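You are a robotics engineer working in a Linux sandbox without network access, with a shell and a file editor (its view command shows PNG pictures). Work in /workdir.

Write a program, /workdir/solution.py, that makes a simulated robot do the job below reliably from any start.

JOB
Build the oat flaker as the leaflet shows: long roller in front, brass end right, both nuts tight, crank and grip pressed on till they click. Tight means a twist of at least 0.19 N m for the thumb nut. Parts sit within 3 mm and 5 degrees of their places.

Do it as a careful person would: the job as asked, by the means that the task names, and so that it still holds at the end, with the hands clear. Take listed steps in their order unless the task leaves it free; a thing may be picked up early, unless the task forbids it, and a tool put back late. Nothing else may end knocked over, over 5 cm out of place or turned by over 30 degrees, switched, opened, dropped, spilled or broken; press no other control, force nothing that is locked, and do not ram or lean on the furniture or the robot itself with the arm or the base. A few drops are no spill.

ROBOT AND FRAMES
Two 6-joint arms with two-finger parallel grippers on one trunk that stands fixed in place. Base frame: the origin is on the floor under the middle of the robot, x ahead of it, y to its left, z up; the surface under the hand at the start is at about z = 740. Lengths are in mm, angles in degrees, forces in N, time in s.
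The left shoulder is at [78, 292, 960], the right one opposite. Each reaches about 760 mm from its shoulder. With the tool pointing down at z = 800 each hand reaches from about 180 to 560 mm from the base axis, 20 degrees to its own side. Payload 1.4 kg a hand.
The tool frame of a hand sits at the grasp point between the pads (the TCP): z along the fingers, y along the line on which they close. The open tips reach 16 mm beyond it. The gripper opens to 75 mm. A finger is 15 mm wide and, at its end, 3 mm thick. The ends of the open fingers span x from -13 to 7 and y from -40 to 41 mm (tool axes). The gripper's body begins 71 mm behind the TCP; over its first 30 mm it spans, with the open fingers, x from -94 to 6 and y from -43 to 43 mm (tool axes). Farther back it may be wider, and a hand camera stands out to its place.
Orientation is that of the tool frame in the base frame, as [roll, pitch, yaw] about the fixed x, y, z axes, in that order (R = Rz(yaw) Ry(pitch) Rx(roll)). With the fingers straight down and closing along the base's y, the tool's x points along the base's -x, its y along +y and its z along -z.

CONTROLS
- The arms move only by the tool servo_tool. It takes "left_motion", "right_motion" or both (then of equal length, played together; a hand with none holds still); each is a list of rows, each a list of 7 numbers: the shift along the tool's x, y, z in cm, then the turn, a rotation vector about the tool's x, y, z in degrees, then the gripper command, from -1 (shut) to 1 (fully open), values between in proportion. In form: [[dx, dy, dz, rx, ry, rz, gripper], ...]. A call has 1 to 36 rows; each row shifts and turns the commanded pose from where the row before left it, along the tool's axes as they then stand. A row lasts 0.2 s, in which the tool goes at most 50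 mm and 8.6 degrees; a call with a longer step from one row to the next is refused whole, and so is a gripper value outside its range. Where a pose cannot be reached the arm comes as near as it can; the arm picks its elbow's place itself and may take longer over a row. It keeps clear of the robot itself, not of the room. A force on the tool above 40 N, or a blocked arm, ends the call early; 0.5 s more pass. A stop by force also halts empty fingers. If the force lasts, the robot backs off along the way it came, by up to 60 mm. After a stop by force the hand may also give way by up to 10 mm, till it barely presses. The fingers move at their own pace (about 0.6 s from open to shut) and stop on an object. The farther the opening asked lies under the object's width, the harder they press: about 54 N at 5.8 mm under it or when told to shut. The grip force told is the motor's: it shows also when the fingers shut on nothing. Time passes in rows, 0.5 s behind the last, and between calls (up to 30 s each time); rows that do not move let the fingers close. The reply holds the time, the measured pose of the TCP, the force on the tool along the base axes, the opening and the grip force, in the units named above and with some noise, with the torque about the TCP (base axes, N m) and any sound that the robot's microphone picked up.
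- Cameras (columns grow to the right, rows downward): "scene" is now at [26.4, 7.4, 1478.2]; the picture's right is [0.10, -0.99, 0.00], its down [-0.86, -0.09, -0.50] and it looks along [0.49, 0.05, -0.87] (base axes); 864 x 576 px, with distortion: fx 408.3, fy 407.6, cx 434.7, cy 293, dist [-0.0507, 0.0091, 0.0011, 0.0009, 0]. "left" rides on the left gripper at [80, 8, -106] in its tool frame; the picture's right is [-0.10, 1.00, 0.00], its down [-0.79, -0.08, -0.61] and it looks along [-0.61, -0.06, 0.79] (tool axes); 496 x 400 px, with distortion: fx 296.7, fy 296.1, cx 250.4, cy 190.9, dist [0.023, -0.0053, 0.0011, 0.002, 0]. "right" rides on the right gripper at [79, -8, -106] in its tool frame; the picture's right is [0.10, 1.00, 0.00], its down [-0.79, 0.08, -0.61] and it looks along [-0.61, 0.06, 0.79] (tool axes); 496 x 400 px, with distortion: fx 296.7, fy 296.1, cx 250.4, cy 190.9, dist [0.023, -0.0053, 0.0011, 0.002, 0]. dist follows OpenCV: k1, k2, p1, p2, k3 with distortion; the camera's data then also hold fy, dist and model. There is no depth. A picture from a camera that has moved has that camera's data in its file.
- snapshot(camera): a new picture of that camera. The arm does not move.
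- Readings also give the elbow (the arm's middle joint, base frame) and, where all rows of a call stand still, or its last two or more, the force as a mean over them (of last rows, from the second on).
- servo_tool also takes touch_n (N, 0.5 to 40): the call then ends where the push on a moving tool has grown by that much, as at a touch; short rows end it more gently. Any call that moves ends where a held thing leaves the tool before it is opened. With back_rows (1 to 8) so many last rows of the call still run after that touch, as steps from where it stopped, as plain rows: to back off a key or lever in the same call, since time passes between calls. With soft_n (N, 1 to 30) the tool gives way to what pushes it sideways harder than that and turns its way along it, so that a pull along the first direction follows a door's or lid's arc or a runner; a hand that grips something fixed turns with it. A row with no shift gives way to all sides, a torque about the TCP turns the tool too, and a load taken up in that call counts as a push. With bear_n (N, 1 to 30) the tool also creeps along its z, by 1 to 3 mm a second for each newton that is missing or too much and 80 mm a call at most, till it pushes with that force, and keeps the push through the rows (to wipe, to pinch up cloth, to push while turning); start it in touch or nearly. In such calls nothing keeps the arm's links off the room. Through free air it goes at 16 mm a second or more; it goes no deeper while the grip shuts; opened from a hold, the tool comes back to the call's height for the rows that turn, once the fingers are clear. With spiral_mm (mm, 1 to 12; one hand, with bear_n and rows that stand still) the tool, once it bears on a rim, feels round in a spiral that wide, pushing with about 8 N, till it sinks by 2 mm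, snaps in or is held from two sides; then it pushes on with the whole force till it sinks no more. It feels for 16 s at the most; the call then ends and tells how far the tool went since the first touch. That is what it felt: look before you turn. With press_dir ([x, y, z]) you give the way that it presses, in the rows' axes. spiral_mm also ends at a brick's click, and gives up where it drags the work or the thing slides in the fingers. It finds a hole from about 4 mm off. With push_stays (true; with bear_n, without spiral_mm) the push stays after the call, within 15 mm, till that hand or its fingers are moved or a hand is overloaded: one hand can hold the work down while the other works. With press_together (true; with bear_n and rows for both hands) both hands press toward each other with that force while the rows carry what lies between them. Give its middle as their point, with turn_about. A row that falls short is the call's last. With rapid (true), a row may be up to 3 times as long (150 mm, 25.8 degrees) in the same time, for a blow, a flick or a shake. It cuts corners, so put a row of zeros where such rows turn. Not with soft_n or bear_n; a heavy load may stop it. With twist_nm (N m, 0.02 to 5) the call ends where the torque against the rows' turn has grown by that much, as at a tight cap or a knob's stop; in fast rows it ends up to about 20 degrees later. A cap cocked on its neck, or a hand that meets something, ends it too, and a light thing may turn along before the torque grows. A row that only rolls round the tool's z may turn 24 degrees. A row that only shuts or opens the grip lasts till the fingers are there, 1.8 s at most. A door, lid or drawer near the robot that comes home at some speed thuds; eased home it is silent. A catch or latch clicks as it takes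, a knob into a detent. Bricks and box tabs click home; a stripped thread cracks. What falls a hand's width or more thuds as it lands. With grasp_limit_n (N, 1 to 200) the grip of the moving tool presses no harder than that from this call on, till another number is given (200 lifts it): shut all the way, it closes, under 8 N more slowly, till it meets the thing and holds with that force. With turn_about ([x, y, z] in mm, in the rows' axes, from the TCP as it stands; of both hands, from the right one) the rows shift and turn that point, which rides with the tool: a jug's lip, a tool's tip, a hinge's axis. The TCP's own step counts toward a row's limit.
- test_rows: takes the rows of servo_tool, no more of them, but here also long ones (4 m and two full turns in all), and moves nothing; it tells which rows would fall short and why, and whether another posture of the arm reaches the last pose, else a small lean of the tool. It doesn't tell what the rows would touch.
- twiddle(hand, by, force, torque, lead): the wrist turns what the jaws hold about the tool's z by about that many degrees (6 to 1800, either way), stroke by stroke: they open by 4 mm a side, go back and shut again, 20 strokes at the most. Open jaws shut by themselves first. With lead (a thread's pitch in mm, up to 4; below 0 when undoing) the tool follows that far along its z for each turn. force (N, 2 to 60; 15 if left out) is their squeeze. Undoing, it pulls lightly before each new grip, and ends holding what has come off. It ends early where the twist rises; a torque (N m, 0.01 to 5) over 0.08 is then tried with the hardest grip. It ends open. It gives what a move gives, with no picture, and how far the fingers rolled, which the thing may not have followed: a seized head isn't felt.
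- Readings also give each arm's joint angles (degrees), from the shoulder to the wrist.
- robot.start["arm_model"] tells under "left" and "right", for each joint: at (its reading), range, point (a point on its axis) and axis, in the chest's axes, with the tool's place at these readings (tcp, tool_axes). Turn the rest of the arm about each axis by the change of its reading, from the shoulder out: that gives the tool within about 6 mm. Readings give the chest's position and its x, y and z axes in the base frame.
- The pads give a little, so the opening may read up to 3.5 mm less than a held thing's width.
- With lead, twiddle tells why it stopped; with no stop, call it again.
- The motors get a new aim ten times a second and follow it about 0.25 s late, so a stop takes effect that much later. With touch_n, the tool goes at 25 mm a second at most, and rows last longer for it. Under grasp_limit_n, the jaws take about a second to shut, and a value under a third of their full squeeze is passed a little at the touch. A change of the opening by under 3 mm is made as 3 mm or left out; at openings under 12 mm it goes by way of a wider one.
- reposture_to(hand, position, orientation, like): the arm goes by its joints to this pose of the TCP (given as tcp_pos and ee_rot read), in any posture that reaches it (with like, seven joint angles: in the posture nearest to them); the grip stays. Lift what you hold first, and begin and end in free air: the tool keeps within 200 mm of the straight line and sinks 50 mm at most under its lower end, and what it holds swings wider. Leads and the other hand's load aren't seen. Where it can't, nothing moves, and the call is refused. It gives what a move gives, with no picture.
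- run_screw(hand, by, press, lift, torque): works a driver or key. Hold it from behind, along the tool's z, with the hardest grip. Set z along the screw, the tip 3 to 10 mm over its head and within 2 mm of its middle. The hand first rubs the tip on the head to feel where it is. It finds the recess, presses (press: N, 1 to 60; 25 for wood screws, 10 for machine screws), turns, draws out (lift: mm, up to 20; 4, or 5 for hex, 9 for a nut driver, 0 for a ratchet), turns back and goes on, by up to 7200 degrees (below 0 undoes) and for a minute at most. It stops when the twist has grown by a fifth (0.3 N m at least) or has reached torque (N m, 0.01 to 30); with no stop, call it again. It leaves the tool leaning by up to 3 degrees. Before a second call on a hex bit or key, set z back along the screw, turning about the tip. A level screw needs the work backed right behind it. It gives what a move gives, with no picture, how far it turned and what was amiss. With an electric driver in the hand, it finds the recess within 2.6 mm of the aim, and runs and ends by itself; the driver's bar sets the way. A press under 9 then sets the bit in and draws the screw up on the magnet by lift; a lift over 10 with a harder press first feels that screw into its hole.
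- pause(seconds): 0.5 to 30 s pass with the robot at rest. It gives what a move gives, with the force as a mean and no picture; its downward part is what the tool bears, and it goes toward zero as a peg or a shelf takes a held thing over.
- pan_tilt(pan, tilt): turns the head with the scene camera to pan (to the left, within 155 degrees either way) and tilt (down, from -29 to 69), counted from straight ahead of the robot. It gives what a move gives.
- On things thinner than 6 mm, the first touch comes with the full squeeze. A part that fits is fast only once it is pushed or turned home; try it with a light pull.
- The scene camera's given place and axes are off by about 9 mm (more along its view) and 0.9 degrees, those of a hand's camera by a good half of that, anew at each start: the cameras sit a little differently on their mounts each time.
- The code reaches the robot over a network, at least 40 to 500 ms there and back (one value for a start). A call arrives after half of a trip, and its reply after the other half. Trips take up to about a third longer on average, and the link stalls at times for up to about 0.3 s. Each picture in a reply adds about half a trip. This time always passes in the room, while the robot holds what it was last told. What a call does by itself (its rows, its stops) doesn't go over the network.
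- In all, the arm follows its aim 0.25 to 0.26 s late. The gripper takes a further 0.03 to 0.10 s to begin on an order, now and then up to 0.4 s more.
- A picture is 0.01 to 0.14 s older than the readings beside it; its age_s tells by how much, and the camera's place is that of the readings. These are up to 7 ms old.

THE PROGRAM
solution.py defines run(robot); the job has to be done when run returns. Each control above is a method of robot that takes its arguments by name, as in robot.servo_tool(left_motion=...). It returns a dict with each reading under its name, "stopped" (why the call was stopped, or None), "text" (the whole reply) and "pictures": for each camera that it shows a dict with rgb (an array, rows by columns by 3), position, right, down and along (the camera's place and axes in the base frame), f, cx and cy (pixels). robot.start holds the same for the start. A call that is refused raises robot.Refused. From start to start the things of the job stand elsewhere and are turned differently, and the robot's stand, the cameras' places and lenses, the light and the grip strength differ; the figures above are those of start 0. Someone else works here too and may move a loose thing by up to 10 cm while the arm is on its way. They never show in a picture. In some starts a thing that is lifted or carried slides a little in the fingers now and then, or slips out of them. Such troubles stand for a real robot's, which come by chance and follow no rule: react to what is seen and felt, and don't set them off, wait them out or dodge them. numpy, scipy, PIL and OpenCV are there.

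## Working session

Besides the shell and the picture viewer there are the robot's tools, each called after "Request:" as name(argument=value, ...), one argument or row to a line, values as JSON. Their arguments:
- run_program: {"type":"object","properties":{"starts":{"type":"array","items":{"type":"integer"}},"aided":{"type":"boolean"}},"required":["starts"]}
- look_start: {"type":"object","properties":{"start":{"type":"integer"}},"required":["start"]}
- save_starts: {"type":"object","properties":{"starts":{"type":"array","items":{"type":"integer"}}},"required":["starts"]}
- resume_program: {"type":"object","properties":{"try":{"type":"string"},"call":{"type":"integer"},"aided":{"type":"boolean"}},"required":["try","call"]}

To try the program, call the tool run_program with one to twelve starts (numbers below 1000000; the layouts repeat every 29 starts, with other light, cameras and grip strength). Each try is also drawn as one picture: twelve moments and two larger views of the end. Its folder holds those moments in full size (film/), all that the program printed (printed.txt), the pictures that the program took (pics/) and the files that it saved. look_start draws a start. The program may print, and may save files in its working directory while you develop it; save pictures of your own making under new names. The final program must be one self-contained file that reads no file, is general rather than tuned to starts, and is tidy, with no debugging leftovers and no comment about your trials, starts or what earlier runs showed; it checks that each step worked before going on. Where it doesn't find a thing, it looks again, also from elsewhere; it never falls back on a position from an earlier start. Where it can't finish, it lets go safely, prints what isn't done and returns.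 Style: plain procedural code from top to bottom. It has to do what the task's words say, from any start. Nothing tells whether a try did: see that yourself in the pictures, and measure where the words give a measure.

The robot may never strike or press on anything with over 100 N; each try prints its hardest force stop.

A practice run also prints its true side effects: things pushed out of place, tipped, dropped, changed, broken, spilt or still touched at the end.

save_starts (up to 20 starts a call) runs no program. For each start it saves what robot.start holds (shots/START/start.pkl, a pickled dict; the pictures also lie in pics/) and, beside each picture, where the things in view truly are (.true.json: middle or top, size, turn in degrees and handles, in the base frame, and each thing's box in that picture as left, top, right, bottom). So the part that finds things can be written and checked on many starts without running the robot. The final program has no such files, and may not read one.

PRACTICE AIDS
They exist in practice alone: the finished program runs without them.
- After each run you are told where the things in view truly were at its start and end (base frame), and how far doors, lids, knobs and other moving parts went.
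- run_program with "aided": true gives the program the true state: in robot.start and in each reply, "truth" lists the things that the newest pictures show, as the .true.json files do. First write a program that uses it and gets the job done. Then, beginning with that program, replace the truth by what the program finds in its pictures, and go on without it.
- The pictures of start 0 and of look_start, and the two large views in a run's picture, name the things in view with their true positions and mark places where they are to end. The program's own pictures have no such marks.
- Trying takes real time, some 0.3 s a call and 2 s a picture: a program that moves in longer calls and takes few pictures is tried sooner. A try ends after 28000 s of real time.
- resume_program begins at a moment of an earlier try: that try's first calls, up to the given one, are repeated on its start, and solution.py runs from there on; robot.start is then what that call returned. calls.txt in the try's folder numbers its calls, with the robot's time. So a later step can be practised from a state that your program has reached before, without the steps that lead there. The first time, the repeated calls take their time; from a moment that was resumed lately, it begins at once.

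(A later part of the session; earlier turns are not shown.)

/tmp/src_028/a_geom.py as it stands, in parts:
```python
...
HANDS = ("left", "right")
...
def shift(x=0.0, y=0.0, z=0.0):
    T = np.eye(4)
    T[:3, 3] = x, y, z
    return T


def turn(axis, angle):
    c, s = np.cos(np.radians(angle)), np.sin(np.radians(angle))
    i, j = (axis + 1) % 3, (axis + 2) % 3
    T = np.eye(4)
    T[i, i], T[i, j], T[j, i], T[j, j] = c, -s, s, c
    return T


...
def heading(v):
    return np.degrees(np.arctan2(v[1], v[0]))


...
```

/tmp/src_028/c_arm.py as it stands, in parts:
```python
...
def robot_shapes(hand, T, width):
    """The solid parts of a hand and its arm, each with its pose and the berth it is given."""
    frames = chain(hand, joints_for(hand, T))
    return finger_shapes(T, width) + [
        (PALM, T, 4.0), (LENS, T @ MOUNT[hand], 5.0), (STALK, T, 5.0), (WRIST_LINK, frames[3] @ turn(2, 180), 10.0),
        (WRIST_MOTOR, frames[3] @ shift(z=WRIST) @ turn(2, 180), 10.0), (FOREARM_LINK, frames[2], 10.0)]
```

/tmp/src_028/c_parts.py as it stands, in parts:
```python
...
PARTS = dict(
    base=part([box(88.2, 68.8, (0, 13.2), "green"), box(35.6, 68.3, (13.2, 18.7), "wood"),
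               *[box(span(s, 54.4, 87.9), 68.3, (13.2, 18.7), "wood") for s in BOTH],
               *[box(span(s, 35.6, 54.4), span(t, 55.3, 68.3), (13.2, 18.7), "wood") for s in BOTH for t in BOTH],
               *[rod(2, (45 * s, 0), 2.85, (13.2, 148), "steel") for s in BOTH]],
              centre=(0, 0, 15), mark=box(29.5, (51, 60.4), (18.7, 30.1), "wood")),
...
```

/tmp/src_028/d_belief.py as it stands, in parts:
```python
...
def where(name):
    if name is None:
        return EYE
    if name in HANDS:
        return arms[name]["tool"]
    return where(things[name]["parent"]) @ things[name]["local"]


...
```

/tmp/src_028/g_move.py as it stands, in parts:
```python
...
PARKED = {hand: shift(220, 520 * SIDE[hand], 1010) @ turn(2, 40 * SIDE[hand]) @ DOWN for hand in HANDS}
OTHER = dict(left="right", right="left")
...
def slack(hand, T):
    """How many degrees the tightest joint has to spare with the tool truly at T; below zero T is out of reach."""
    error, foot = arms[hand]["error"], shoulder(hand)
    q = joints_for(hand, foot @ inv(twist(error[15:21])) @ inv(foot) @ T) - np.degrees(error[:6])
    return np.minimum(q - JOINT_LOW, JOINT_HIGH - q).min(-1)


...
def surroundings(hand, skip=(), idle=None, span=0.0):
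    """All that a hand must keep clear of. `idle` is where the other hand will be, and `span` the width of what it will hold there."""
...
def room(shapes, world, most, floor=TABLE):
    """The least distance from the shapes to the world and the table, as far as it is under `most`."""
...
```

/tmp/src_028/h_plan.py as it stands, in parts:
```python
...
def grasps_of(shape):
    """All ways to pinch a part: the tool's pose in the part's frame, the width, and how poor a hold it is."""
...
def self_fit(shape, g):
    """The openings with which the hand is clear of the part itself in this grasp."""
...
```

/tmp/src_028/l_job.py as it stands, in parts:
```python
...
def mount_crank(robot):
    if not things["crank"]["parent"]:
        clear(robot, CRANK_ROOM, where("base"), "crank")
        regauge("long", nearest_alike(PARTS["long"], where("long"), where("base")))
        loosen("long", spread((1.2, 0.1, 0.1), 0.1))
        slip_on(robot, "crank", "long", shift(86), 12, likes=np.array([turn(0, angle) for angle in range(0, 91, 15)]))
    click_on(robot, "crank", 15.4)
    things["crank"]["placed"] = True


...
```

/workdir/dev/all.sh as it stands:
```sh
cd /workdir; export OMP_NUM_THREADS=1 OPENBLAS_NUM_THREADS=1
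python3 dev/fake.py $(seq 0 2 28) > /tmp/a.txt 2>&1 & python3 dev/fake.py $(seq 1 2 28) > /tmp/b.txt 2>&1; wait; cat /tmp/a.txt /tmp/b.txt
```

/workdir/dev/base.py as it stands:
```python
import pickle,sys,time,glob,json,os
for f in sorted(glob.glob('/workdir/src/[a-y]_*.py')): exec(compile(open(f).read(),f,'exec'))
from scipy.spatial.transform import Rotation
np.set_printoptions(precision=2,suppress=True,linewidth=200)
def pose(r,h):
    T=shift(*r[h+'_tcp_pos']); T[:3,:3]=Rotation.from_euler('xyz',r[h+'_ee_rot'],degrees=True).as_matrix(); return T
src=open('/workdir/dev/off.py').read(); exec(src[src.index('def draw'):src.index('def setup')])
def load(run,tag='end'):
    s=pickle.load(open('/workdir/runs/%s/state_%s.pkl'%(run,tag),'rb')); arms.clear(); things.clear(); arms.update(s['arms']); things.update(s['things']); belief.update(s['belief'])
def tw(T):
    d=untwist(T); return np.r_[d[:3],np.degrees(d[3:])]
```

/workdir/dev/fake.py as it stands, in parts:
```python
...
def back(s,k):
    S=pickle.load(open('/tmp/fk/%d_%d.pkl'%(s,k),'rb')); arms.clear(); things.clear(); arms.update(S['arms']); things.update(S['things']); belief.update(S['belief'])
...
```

```bash
cd /workdir; export OMP_NUM_THREADS=1 OPENBLAS_NUM_THREADS=1
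sed -i 's/for angle in range(0, 91, 15)\]))/for angle in range(0, 31, 15)]))/' src/l_job.py; grep -n "range(0, 31, 15)" src/l_job.py; time F=14 N=15 bash dev/all.sh
```

```text
200:        slip_on(robot, "crank", "long", shift(86), 12, likes=np.array([turn(0, angle) for angle in range(0, 31, 15)]))
crank: clicked home
0 9s/9 ~box0 ~grip0 E H l30 C(a30 w22 at[3. 0. 0.]) Pl11/0.05 Pr17/0.12
crank: clicked home
2 10s/10 ~box0 ~grip0 E H l33 C(a30 w22 at[ 5.  0. 13.]) Pl11/0.03 Pr15/0.02
crank: clicked home
4 9s/9 ~box0 ~grip0 E H l30 C(a30 w22 at[3. 0. 0.]) Pl11/0.04 Pr17/0.08
crank: clicked home
6 12s/12 ~box0 ~grip0 E H l30 C(a30 w22 at[3. 0. 0.]) Pl11/0.05 Pr17/0.11
crank: clicked home
8 7s/7 ~lid0 ~grip0 E H r30 C(a0 w22 at[14.  0. 12.]) Pl11/0.04 Pr17/0.09
crank: clicked home
10 12s/12 ~box0 ~lid0 E ~box0 ~hopp0 ~cran0 H l33 C(a30 w22 at[ 5.  0. 13.]) Pl11/0.04 Pr17/0.09
crank: clicked home
12 7s/7 ~box0 ~grip0 E H l21 C(a15 w22 at[ 5.  0. 13.]) Pl11/0.04 Pr17/0.10
crank: clicked home
14 6s/6 ~box0 ~grip0 H r29 C(a0 w22 at[14.  0. 12.]) Pl11/0.04 Pr17/0.10
crank: clicked home
16 4s/4 ~box0 ~cran0 r64 C(a30 w22 at[19.  0.  6.]) Pl11/0.04 Pr17/0.09
crank: clicked home
18 7s/7 ~grip0 E H l30 C(a30 w22 at[ 8.  0. 13.]) Pl11/0.05 Pr17/0.12
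crank: clicked home
20 5s/5 ~box0 ~lid0 E H l33 C(a30 w22 at[ 5.  0. 13.]) Pl11/0.04 Pr17/0.09
crank: clicked home
22 4s/4 ~box0 E H l21 C(a15 w22 at[ 5.  0. 13.]) Pl11/0.05 Pr17/0.12
crank: clicked home
24 6s/6 ~box0 E H l30 C(a30 w22 at[ 8.  0. 13.]) Pl11/0.05 Pr17/0.12
crank: clicked home
26 4s/4 ~box0 E H l30 C(a30 w22 at[3. 0. 0.]) Pl11/0.04 Pr17/0.08
crank: clicked home
28 4s/4 ~box0 ~lid0 ~cran0 r64 C(a30 w22 at[21.  0.  3.]) Pl11/0.04 Pr17/0.10
crank: clicked home
1 10s/10 ~box0 ~lid0 E H l33 C(a30 w22 at[ 5.  0. 13.]) Pl11/0.04 Pr17/0.09
crank: clicked home
3 5s/5 ~box0 ~cran0 r64 C(a30 w22 at[19.  0.  6.]) Pl11/0.04 Pr17/0.08
crank: clicked home
5 6s/6 ~box0 E H l33 C(a30 w22 at[ 5.  0. 13.]) Pl11/0.04 Pr17/0.08
crank: clicked home
7 6s/6 ~box0 E H l33 C(a30 w22 at[ 5.  0. 13.]) Pl11/0.04 Pr17/0.08
crank: clicked home
9 5s/5 ~box0 E H l33 C(a30 w22 at[ 5.  0. 13.]) Pl11/0.03 Pr17/0.08
crank: clicked home
11 4s/4 ~box0 ~cran0 r64 C(a30 w22 at[21.  0.  3.]) Pl11/0.04 Pr17/0.10
crank: clicked home
13 7s/7 ~box0 ~grip0 H l30 C(a30 w22 at[3. 0. 0.]) Pl11/0.04 Pr17/0.10
crank: clicked home
15 7s/7 ~box0 E H l21 C(a15 w22 at[ 5.  0. 13.]) Pl11/0.05 Pr17/0.12
crank: clicked home
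17 6s/6 ~box0 ~cran0 r64 C(a30 w22 at[19.  0.  6.]) Pl11/0.04 Pr17/0.08
crank: clicked home
19 5s/5 ~box0 E H l21 C(a15 w22 at[ 5.  0. 13.]) Pl11/0.05 Pr17/0.12
crank: clicked home
21 5s/5 ~box0 E H l33 C(a30 w22 at[ 5.  0. 13.]) Pl11/0.04 Pr17/0.09
crank: clicked home
23 4s/4 ~box0 E H l33 C(a30 w22 at[ 5.  0. 13.]) Pl11/0.04 Pr17/0.09
crank: clicked home
25 8s/8 ~box0 ~grip0 E H l33 C(a29 w22 at[3. 0. 1.]) Pl11/0.05 Pr17/0.12
crank: clicked home
27 4s/4 ~box0 ~lid0 ~cran0 r64 C(a30 w22 at[19.  0.  6.]) Pl11/0.04 Pr17/0.09
real	1m47.990s
user	3m10.222s
sys	0m1.093s
```

```bash
cd /workdir; export OMP_NUM_THREADS=1 OPENBLAS_NUM_THREADS=1; for top in 46 61; do sed -i -E "s/for angle in range\(0, [0-9]+, 15\)\]\)\)$/for angle in range(0, $top, 15)]))/" src/l_job.py; grep -c "range(0, $top, 15)" src/l_job.py;  F=14 N=15 bash dev/all.sh | grep -v clicked | cut -d'P' -f1; done
```

```text
1
0 11s/11 ~box0 ~grip0 E H l30 C(a30 w22 at[3. 0. 0.]) 
2 9s/9 ~box0 ~grip0 E H l33 C(a30 w22 at[ 5.  0. 13.]) 
4 7s/7 ~box0 ~grip0 E H l45 C(a44 w22 at[3. 0. 0.]) 
6 7s/7 ~box0 ~grip0 ~cran0 r69 C(a45 w22 at[19.  0.  6.]) 
8 7s/7 ~lid0 ~grip0 E H r30 C(a0 w22 at[14.  0. 12.]) 
10 13s/13 ~box0 ~lid0 E ~box0 ~hopp0 ~cran0 H l33 C(a30 w22 at[ 5.  0. 13.]) 
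12 8s/8 ~box0 ~grip0 E H l21 C(a15 w22 at[ 5.  0. 13.]) 
14 9s/9 ~box0 ~grip0 H r29 C(a0 w22 at[14.  0. 12.]) 
16 4s/4 ~box0 ~cran0 r69 C(a45 w22 at[19.  0.  6.]) 
18 8s/8 ~grip0 E H l30 C(a30 w22 at[ 8.  0. 13.]) 
20 5s/5 ~box0 ~lid0 E H l33 C(a30 w22 at[ 5.  0. 13.]) 
22 4s/4 ~box0 E H l30 C(a30 w22 at[ 8.  0. 13.]) 
24 9s/9 ~box0 E H l30 C(a30 w22 at[ 8.  0. 13.]) 
26 8s/8 ~box0 E H l29 C(a30 w22 at[3. 0. 0.]) 
28 7s/7 ~box0 ~lid0 ~cran0 r69 C(a45 w22 at[19.  0.  6.]) 
1 8s/8 ~box0 ~lid0 E H l33 C(a30 w22 at[ 5.  0. 13.]) 
3 4s/4 ~box0 ~cran0 r69 C(a45 w22 at[19.  0.  6.]) 
5 5s/5 ~box0 E H l33 C(a30 w22 at[ 5.  0. 13.]) 
7 6s/6 ~box0 E H l33 C(a30 w22 at[ 5.  0. 13.]) 
9 7s/7 ~box0 E H l33 C(a30 w22 at[ 5.  0. 13.]) 
11 5s/5 ~box0 ~cran0 r69 C(a45 w22 at[19.  0.  6.]) 
13 6s/6 ~box0 ~grip0 H l30 C(a30 w22 at[3. 0. 0.]) 
15 5s/5 ~box0 E H l21 C(a15 w22 at[ 5.  0. 13.]) 
17 4s/4 ~box0 ~cran0 r69 C(a45 w22 at[19.  0.  6.]) 
19 5s/5 ~box0 E H l21 C(a15 w22 at[ 5.  0. 13.]) 
21 5s/5 ~box0 E H l33 C(a30 w22 at[ 5.  0. 13.]) 
23 5s/5 ~box0 E H l33 C(a30 w22 at[ 5.  0. 13.]) 
25 9s/9 ~box0 ~grip0 E H l46 C(a44 w22 at[3. 0. 1.]) 
27 4s/4 ~box0 ~lid0 ~cran0 r69 C(a45 w22 at[19.  0.  6.]) 
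1
0 7s/7 ~box0 ~grip0 l15 C(a60 w10 at[  5.  13. -18.]) 
2 4s/4 ~box0 ~grip0 r0 C(a60 w10 at[  5.  12. -18.]) 
4 4s/4 ~box0 ~grip0 r0 C(a60 w10 at[  5.  12. -18.]) 
6 7s/7 ~box0 ~grip0 ~cran0 r0 C(a60 w10 at[  5.  12. -18.]) 
8 4s/4 ~lid0 ~grip0 r0 C(a60 w10 at[  5.  12. -18.]) 
10 4s/4 ~box0 ~lid0 r15 C(a60 w10 at[  5.  13. -18.]) 
12 6s/6 ~box0 ~grip0 ~cran0 r0 C(a60 w10 at[  5.  12. -18.]) 
14 6s/6 ~box0 ~grip0 ~cran0 l15 C(a60 w10 at[  5.  13. -18.]) 
16 3s/3 ~box0 r0 C(a60 w10 at[  5.  12. -18.]) 
18 5s/5 ~grip0 ~cran0 r15 C(a60 w10 at[  5.  13. -18.]) 
20 3s/3 ~box0 ~lid0 r0 C(a60 w10 at[  5.  12. -18.]) 
22 3s/3 ~box0 ~cran0 r0 C(a60 w10 at[  5.  12. -18.]) 
24 6s/6 ~box0 ~cran0 l14 C(a60 w10 at[  5.  13. -18.]) 
26 4s/4 ~box0 r0 C(a60 w10 at[  5.  12. -18.]) 
28 5s/5 ~box0 ~lid0 r0 C(a60 w10 at[  5.  12. -18.]) 
1 5s/5 ~box0 ~lid0 r0 C(a60 w10 at[  5.  12. -18.]) 
3 3s/3 ~box0 r0 C(a60 w10 at[  5.  12. -18.]) 
5 4s/4 ~box0 ~cran0 r0 C(a60 w10 at[  5.  12. -18.]) 
7 3s/3 ~box0 r0 C(a60 w10 at[  5.  12. -18.]) 
9 3s/3 ~box0 r0 C(a60 w10 at[  5.  12. -18.]) 
11 4s/4 ~box0 ~cran0 r0 C(a60 w10 at[  5.  12. -18.]) 
13 4s/4 ~box0 ~grip0 r0 C(a60 w10 at[  5.  12. -18.]) 
15 3s/3 ~box0 r14 C(a60 w10 at[  5.  13. -18.]) 
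17 4s/4 ~box0 ~cran0 r0 C(a60 w10 at[  5.  12. -18.]) 
19 4s/4 ~box0 ~cran0 r14 C(a60 w10 at[  5.  13. -18.]) 
21 3s/3 ~box0 r0 C(a60 w10 at[  5.  12. -18.]) 
23 4s/4 ~box0 ~cran0 r0 C(a60 w10 at[  5.  12. -18.]) 
25 6s/6 ~box0 ~grip0 l14 C(a60 w10 at[  5.  13. -18.]) 
27 5s/5 ~box0 ~lid0 ~cran0 r69 C(a45 w22 at[19.  0.  6.]) 
```

```bash
cd /workdir; export OMP_NUM_THREADS=1 OPENBLAS_NUM_THREADS=1; cat > dev/cr5.py <<'E'
import sys; A=sys.argv[1:]; sys.argv=sys.argv[:1]
exec(open('/workdir/dev/fake.py').read())
back(int(A[0]),15); print(where('base')[:3,3],heading(where('base')[:3,0]))
sh=PARTS['crank']; G=grasps_of(sh); seat=where('base')@shift(86,-18.6,100.2)
for g in range(len(G['cost'])):
    P=G['pose'][g]
    if abs(G['width'][g]-9.65)<.1 and P[1,2]<-.1 and P[2,2]<.1 and self_fit(sh,g) and (seat@turn(0,90)@P)[1,1]>0:
        for hand in HANDS:
            W=surroundings(hand,('crank',),PARKED[OTHER[hand]])
            print(hand[0],g,'tilt %2.0f'%np.degrees(np.arcsin(-P[2,2])),P[:3,3].round(),'c%.1f'%G['cost'][g],' '.join('%d:%3.0f/%2.0f'%(a,slack(hand,seat@turn(0,a)@P),room(robot_shapes(hand,seat@turn(0,a)@P,20),W,9)) for a in (90,75,60,52,45,37,30,15)))
E
python3 dev/cr5.py 2
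```

```text
[405. -20. 740.] -90.00020137490628
l 258 tilt 45 [  5.  13. -18.] c1.1 90: 46/ 1 75: 26/ 2 60:-16/ 1 52:-16/-1 45:-16/-1 37:-16/-2 30:-16/-2 15:-22/-3
r 258 tilt 45 [  5.  13. -18.] c1.1 90: 33/ 1 75: 48/ 2 60: 44/ 1 52: 34/-1 45: 25/-1 37: 15/-2 30:  5/-2 15:-27/-3
l 262 tilt 30 [  5.  12. -18.] c0.7 90: 26/ 4 75:-16/ 3 60:-16/-0 52:-16/-0 45:-16/-3 37:-18/-4 30:-22/-3 15:-32/-4
r 262 tilt 30 [  5.  12. -18.] c0.7 90: 48/ 4 75: 44/ 3 60: 24/-0 52: 14/-0 45:  4/-3 37:-10/-4 30:-28/-3 15:-37/-4
l 263 tilt 30 [  5.  14. -21.] c1.1 90: 25/ 4 75:-16/ 3 60:-16/ 0 52:-16/ 0 45:-16/-3 37:-18/-4 30:-22/-3 15:-32/-3
r 263 tilt 30 [  5.  14. -21.] c1.1 90: 49/ 4 75: 43/ 3 60: 24/ 0 52: 13/ 0 45:  3/-3 37:-12/-4 30:-28/-3 15:-37/-3
l 266 tilt 15 [  5.   6. -21.] c0.2 90:-16/ 3 75:-16/-0 60:-16/-3 52:-18/-4 45:-22/-4 37:-27/-3 30:-32/-3 15:-43/-7
r 266 tilt 15 [  5.   6. -21.] c0.2 90: 44/ 3 75: 24/-0 60:  3/-3 52:-10/-4 45:-28/-4 37:-33/-3 30:-37/-3 15:-46/-7
l 267 tilt 15 [  5.  13. -21.] c0.7 90:-16/ 5 75:-16/ 2 60:-16/-1 52:-19/-0 45:-23/-4 37:-28/-3 30:-32/-4 15:-43/-5
r 267 tilt 15 [  5.  13. -21.] c0.7 90: 42/ 5 75: 23/ 2 60:  2/-1 52:-13/-0 45:-28/-4 37:-33/-3 30:-37/-4 15:-47/-5
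l 268 tilt 15 [  5.  14. -25.] c1.1 90:-16/ 5 75:-16/ 2 60:-16/-1 52:-19/-3 45:-23/-4 37:-28/-3 30:-32/-4 15:-43/-2
r 268 tilt 15 [  5.  14. -25.] c1.1 90: 42/ 5 75: 22/ 2 60:  1/-1 52:-15/-3 45:-28/-4 37:-33/-3 30:-37/-4 15:-46/-2
l 269 tilt 15 [  5.  12. -17.] c1.1 90:-16/ 5 75:-16/ 2 60:-16/-1 52:-19/-3 45:-23/-3 37:-28/-4 30:-33/-3 15:-43/-4
r 269 tilt 15 [  5.  12. -17.] c1.1 90: 43/ 5 75: 23/ 2 60:  2/-1 52:-12/-3 45:-29/-3 37:-33/-4 30:-38/-3 15:-47/-4
l 271 tilt  0 [  5.   7. -22.] c0.2 90:-16/ 2 75:-16/-1 60:-23/-3 52:-28/-4 45:-32/-3 37:-38/-4 30:-43/-4 15:-56/-2
r 271 tilt  0 [  5.   7. -22.] c0.2 90: 23/ 2 75:  2/-1 60:-28/-3 52:-33/-4 45:-37/-3 37:-42/-4 30:-47/-4 15:-56/-2
l 272 tilt  0 [  5.  13. -24.] c0.7 90:-16/ 4 75:-16/ 1 60:-23/-0 52:-28/-4 45:-33/-4 37:-38/-3 30:-43/-1 15:-56/-42
r 272 tilt  0 [  5.  13. -24.] c0.7 90: 22/ 4 75: -0/ 1 60:-29/-0 52:-34/-4 45:-38/-4 37:-43/-3 30:-47/-1 15:-56/-11
l 273 tilt  0 [  5.  13. -28.] c1.1 90:-16/ 4 75:-16/ 2 60:-23/-3 52:-28/-4 45:-33/-3 37:-38/-1 30:-43/-1 15:-55/-3
r 273 tilt  0 [  5.  13. -28.] c1.1 90: 21/ 4 75: -1/ 2 60:-29/-3 52:-33/-4 45:-38/-3 37:-42/-1 30:-47/-1 15:-56/-3
l 274 tilt  0 [  5.  13. -21.] c1.1 90:-16/ 5 75:-16/ 2 60:-23/-3 52:-28/-3 45:-33/-3 37:-39/-4 30:-44/-2 15:-56/-42
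r 274 tilt  0 [  5.  13. -21.] c1.1 90: 22/ 5 75:  1/ 2 60:-29/-3 52:-34/-3 45:-38/-3 37:-43/-4 30:-47/-2 15:-57/-11
l 493 tilt 60 [  5.  10. -31.] c3.2 90: 35/-3 75: 44/-3 60: 24/-2 52:  9/-2 45:-16/-2 37:-16/-3 30:-16/-3 15:-16/-4
r 493 tilt 60 [  5.  10. -31.] c3.2 90: 23/-3 75: 35/-3 60: 49/-2 52: 56/-2 45: 47/-2 37: 37/-3 30: 28/-3 15:  8/-4
l 495 tilt 45 [  5.  -4. -36.] c2.1 90: 43/-4 75: 24/-4 60:-16/-4 52:-16/-4 45:-16/-3 37:-16/-4 30:-16/-4 15:-20/-7
r 495 tilt 45 [  5.  -4. -36.] c2.1 90: 36/-4 75: 49/-4 60: 48/-4 52: 38/-4 45: 29/-3 37: 19/-4 30: 10/-4 15:-14/-7
l 496 tilt 45 [  5.   4. -34.] c2.3 90: 43/-2 75: 23/-2 60:-16/-2 52:-16/-3 45:-16/-3 37:-16/-3 30:-16/-4 15:-20/-3
r 496 tilt 45 [  5.   4. -34.] c2.3 90: 36/-2 75: 50/-2 60: 47/-2 52: 37/-3 45: 28/-3 37: 17/-3 30:  8/-4 15:-20/-3
l 497 tilt 45 [  5.  10. -31.] c2.8 90: 43/-0 75: 23/-0 60:-16/-1 52:-16/-1 45:-16/-2 37:-16/-4 30:-16/-3 15:-21/-3
r 497 tilt 45 [  5.  10. -31.] c2.8 90: 36/-0 75: 50/-0 60: 45/-1 52: 35/-1 45: 26/-2 37: 16/-4 30:  6/-3 15:-26/-3
l 498 tilt 45 [  5.  13. -34.] c3.2 90: 43/ 1 75: 21/ 0 60:-16/-1 52:-16/-2 45:-16/-1 37:-16/-4 30:-16/-4 15:-21/-4
r 498 tilt 45 [  5.  13. -34.] c3.2 90: 36/ 1 75: 51/ 0 60: 45/-1 52: 35/-2 45: 26/-1 37: 15/-4 30:  5/-4 15:-26/-4
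l 499 tilt 45 [  5.   7. -28.] c3.2 90: 44/-1 75: 24/-0 60:-16/-1 52:-16/-1 45:-16/-2 37:-16/-4 30:-16/-4 15:-21/-4
r 499 tilt 45 [  5.   7. -28.] c3.2 90: 35/-1 75: 49/-0 60: 46/-1 52: 36/-1 45: 27/-2 37: 16/-4 30:  6/-4 15:-23/-4
l 500 tilt 30 [  5.  -3. -36.] c2.1 90: 22/-1 75:-16/-2 60:-16/-3 52:-16/-3 45:-16/-4 37:-16/-3 30:-20/-3 15:-30/-7
r 500 tilt 30 [  5.  -3. -36.] c2.1 90: 51/-1 75: 46/-2 60: 27/-3 52: 16/-3 45:  7/-4 37: -6/-3 30:-25/-3 15:-35/-7
l 501 tilt 30 [  5.   5. -35.] c2.3 90: 21/ 1 75:-16/-1 60:-16/-1 52:-16/-4 45:-16/-4 37:-17/-4 30:-21/-3 15:-30/-2
r 501 tilt 30 [  5.   5. -35.] c2.3 90: 51/ 1 75: 44/-1 60: 25/-1 52: 14/-4 45:  4/-4 37:-10/-4 30:-26/-3 15:-35/-2
l 502 tilt 30 [  5.  12. -34.] c2.8 90: 21/ 3 75:-16/-1 60:-16/ 1 52:-16/-0 45:-16/-4 37:-17/-4 30:-21/-4 15:-31/-3
r 502 tilt 30 [  5.  12. -34.] c2.8 90: 52/ 3 75: 43/-1 60: 24/ 1 52: 13/-0 45:  2/-4 37:-13/-4 30:-26/-4 15:-36/-3
l 503 tilt 30 [  5.  14. -37.] c3.2 90: 19/ 3 75:-16/-0 60:-16/ 1 52:-16/-0 45:-16/-4 37:-17/-4 30:-21/-4 15:-31/-8
r 503 tilt 30 [  5.  14. -37.] c3.2 90: 53/ 3 75: 42/-0 60: 23/ 1 52: 12/-0 45:  1/-4 37:-15/-4 30:-26/-4 15:-35/-8
l 504 tilt 30 [  5.  10. -30.] c3.2 90: 22/ 3 75:-16/-0 60:-16/-1 52:-16/-0 45:-16/-4 37:-17/-3 30:-21/-4 15:-31/-9
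r 504 tilt 30 [  5.  10. -30.] c3.2 90: 51/ 3 75: 44/-0 60: 24/-1 52: 13/-0 45:  3/-4 37:-11/-3 30:-27/-4 15:-36/-9
l 505 tilt 15 [  5.  -1. -35.] c2.1 90:-16/-1 75:-16/-0 60:-16/-4 52:-17/-3 45:-21/-3 37:-26/-2 30:-31/-3 15:-41/-13
r 505 tilt 15 [  5.  -1. -35.] c2.1 90: 44/-1 75: 25/-0 60:  4/-4 52:-11/-3 45:-26/-3 37:-31/-2 30:-35/-3 15:-45/-13
l 506 tilt 15 [  5.   6. -37.] c2.3 90:-16/ 1 75:-16/ 2 60:-16/-2 52:-17/-4 45:-21/-4 37:-26/-4 30:-31/-1 15:-42/-8
r 506 tilt 15 [  5.   6. -37.] c2.3 90: 42/ 1 75: 23/ 2 60:  1/-2 52:-16/-4 45:-27/-4 37:-31/-4 30:-36/-1 15:-45/-8
l 507 tilt 15 [  5.  13. -37.] c2.8 90:-16/ 3 75:-16/ 4 60:-16/-3 52:-18/-4 45:-22/-3 37:-27/-3 30:-31/-5 15:-42/-6
r 507 tilt 15 [  5.  13. -37.] c2.8 90: 41/ 3 75: 21/ 4 60: -1/-3 52:-23/-4 45:-27/-3 37:-32/-3 30:-36/-5 15:-45/-6
l 508 tilt 15 [  5.  14. -41.] c3.2 90:-16/ 3 75:-16/ 3 60:-16/-2 52:-18/-3 45:-22/-4 37:-27/-3 30:-31/-3 15:-42/-6
r 508 tilt 15 [  5.  14. -41.] c3.2 90: 40/ 3 75: 21/ 3 60: -2/-2 52:-23/-3 45:-27/-4 37:-32/-3 30:-36/-3 15:-45/-6
l 509 tilt 15 [  5.  12. -33.] c3.2 90:-16/ 3 75:-16/ 2 60:-16/-2 52:-18/-3 45:-22/-4 37:-27/-3 30:-31/-3 15:-42/-5
r 509 tilt 15 [  5.  12. -33.] c3.2 90: 41/ 3 75: 22/ 2 60: -0/-2 52:-19/-3 45:-27/-4 37:-32/-3 30:-36/-3 15:-46/-5
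l 510 tilt  0 [  5.  -0. -35.] c2.1 90:-16/ 2 75:-16/-3 60:-22/-4 52:-27/-3 45:-31/-3 37:-37/-6 30:-42/-6 15:-54/-10
r 510 tilt  0 [  5.  -0. -35.] c2.1 90: 22/ 2 75:  1/-3 60:-27/-4 52:-32/-3 45:-36/-3 37:-41/-6 30:-45/-6 15:-55/-10
l 511 tilt  0 [  5.   7. -38.] c2.3 90:-16/ 4 75:-16/-1 60:-22/-4 52:-27/-4 45:-32/-4 37:-37/-1 30:-42/-6 15:-54/-11
r 511 tilt  0 [  5.   7. -38.] c2.3 90: 21/ 4 75: -2/-1 60:-27/-4 52:-32/-4 45:-36/-4 37:-41/-1 30:-46/-6 15:-55/-11
l 512 tilt  0 [  5.  13. -40.] c2.8 90:-16/ 5 75:-16/ 1 60:-23/-0 52:-27/-3 45:-32/-13 37:-37/-2 30:-43/-6 15:-55/-12
r 512 tilt  0 [  5.  13. -40.] c2.8 90: 19/ 5 75: -5/ 1 60:-28/-0 52:-33/-3 45:-37/ 1 37:-41/-2 30:-46/-6 15:-55/-12
l 513 tilt  0 [  5.  13. -44.] c3.2 90:-16/ 4 75:-16/ 2 60:-23/-1 52:-27/-3 45:-32/-14 37:-37/-4 30:-42/-5 15:-54/-15
r 513 tilt  0 [  5.  13. -44.] c3.2 90: 18/ 4 75: -6/ 2 60:-28/-1 52:-32/-3 45:-36/ 2 37:-41/-4 30:-45/-5 15:-55/-15
l 514 tilt  0 [  5.  13. -37.] c3.2 90:-16/ 5 75:-16/ 2 60:-23/-3 52:-28/-4 45:-32/-1 37:-38/-11 30:-43/-5 15:-55/-8
r 514 tilt  0 [  5.  13. -37.] c3.2 90: 20/ 5 75: -4/ 2 60:-28/-3 52:-33/-4 45:-37/-1 37:-42/-4 30:-46/-5 15:-55/-8
```

```bash
cd /workdir; for f in runs/02[1-6]_*/log.txt; do grep -nE " take .*\] .*\] .*\[(left|right) g" $f | while IFS=: read n rest; do echo "$(echo $f | cut -d/ -f2) $(echo $rest | cut -c1-110) => $(sed -n "$n,$((n+70))p" $f | grep -E "MISHAP|DONE|insert  ->" | head -1 | cut -c1-100)"; done; done; echo; cat dev/build.py
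```

```text
022_start32 992 2350 take crank [left g840 open38 cost0.4 way[-30. 34. 2.]] [0. 0. 0.] [right g998 open30 cost0.5 way[-23. => 1014  2402  insert  ->  off [ 0.4 -2.3 -0.4] rot [-0.  -0.1 -0.4] F [ 4. -7. -2.] (3s)
022_start57 400 944 take keeper 2 [right g233 open34 cost1.2 way[ -0. -32. 31.]] [0. 0. 0.] [left g1402 open28 cost0.2 way =>  423  1002 insert  ->  off [1.1 1.  0.2] rot [-0.1  0.1  0. ] F [-1. -1. -1.] 
025_start144 439 1001 take keeper 2 [right g228 open34 cost1.3 way[ -7. -31. 32.]] [0. 0. 0.] [left g1402 open28 cost0.2 wa =>  464  1059 insert  ->  off [ 0.9 -0.1  1. ] rot [-0.2 -0.1  0.1] F [-0.  0.  0.] (3s)
026_start148 457 1046 take keeper 2 [right g238 open34 cost1.3 way[-21. -40. -0.]] [0. 0. 0.] [left g542 open34 cost0.7 way =>  480  1101 insert  ->  off [0.7 0.1 0.7] rot [-0.1 -0.2 -0.2] F [-2. -1. -1.] (4s)

# build.py final | build.py dev [last] | build.py resume RUN FIRST [last] ; env AFTER=file defines AFTER(robot)
import sys,glob,os,pickle,zlib,base64
code=''.join(open(f).read() for f in sorted(glob.glob('/workdir/src/[a-y]_*.py')))
if sys.argv[1]!='final':
    state,first,last=None,0,99
    if sys.argv[1]=='resume':
        tag=sys.argv[3]; raw=open('/workdir/runs/%s/state_%s.pkl'%(sys.argv[2],tag if not tag.isdigit() else '%02d'%int(tag)),'rb').read(); state=base64.b85encode(zlib.compress(raw)); first=int(tag) if tag.isdigit() else 0
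        print('resume at call',pickle.loads(raw)['calls']); last=int(sys.argv[4]) if len(sys.argv)>4 else 99
    elif len(sys.argv)>2: last=int(sys.argv[2])
    code+=('\nSTATE=%r\nFIRST,LAST=%d,%d\nAFTER=None\nMOST='+os.environ.get('MOST','6')+'\nEXTRA_TRACE=%r\nEXTRA_LEAF=%r\n')%(state,first,last,open('/workdir/dev/trace.txt').readline().split(),open('/workdir/dev/trace.txt').readlines()[1].split())+open('/workdir/dev/wrap.py').read()
    if os.environ.get('AFTER'): code+=open(os.environ['AFTER']).read()
if sys.argv[1]=='final':
    import ast
    drop={k for n in ast.walk(ast.parse(code)) if isinstance(n,ast.Expr) and isinstance(n.value,ast.Call) and getattr(n.value.func,'id','')=='log' for k in range(n.lineno,n.end_lineno+1)}
    code=''.join(l for k,l in enumerate(code.splitlines(True),1) if k not in drop)
compile(code,'solution.py','exec'); open('/workdir/solution.py','w').write(code)
```

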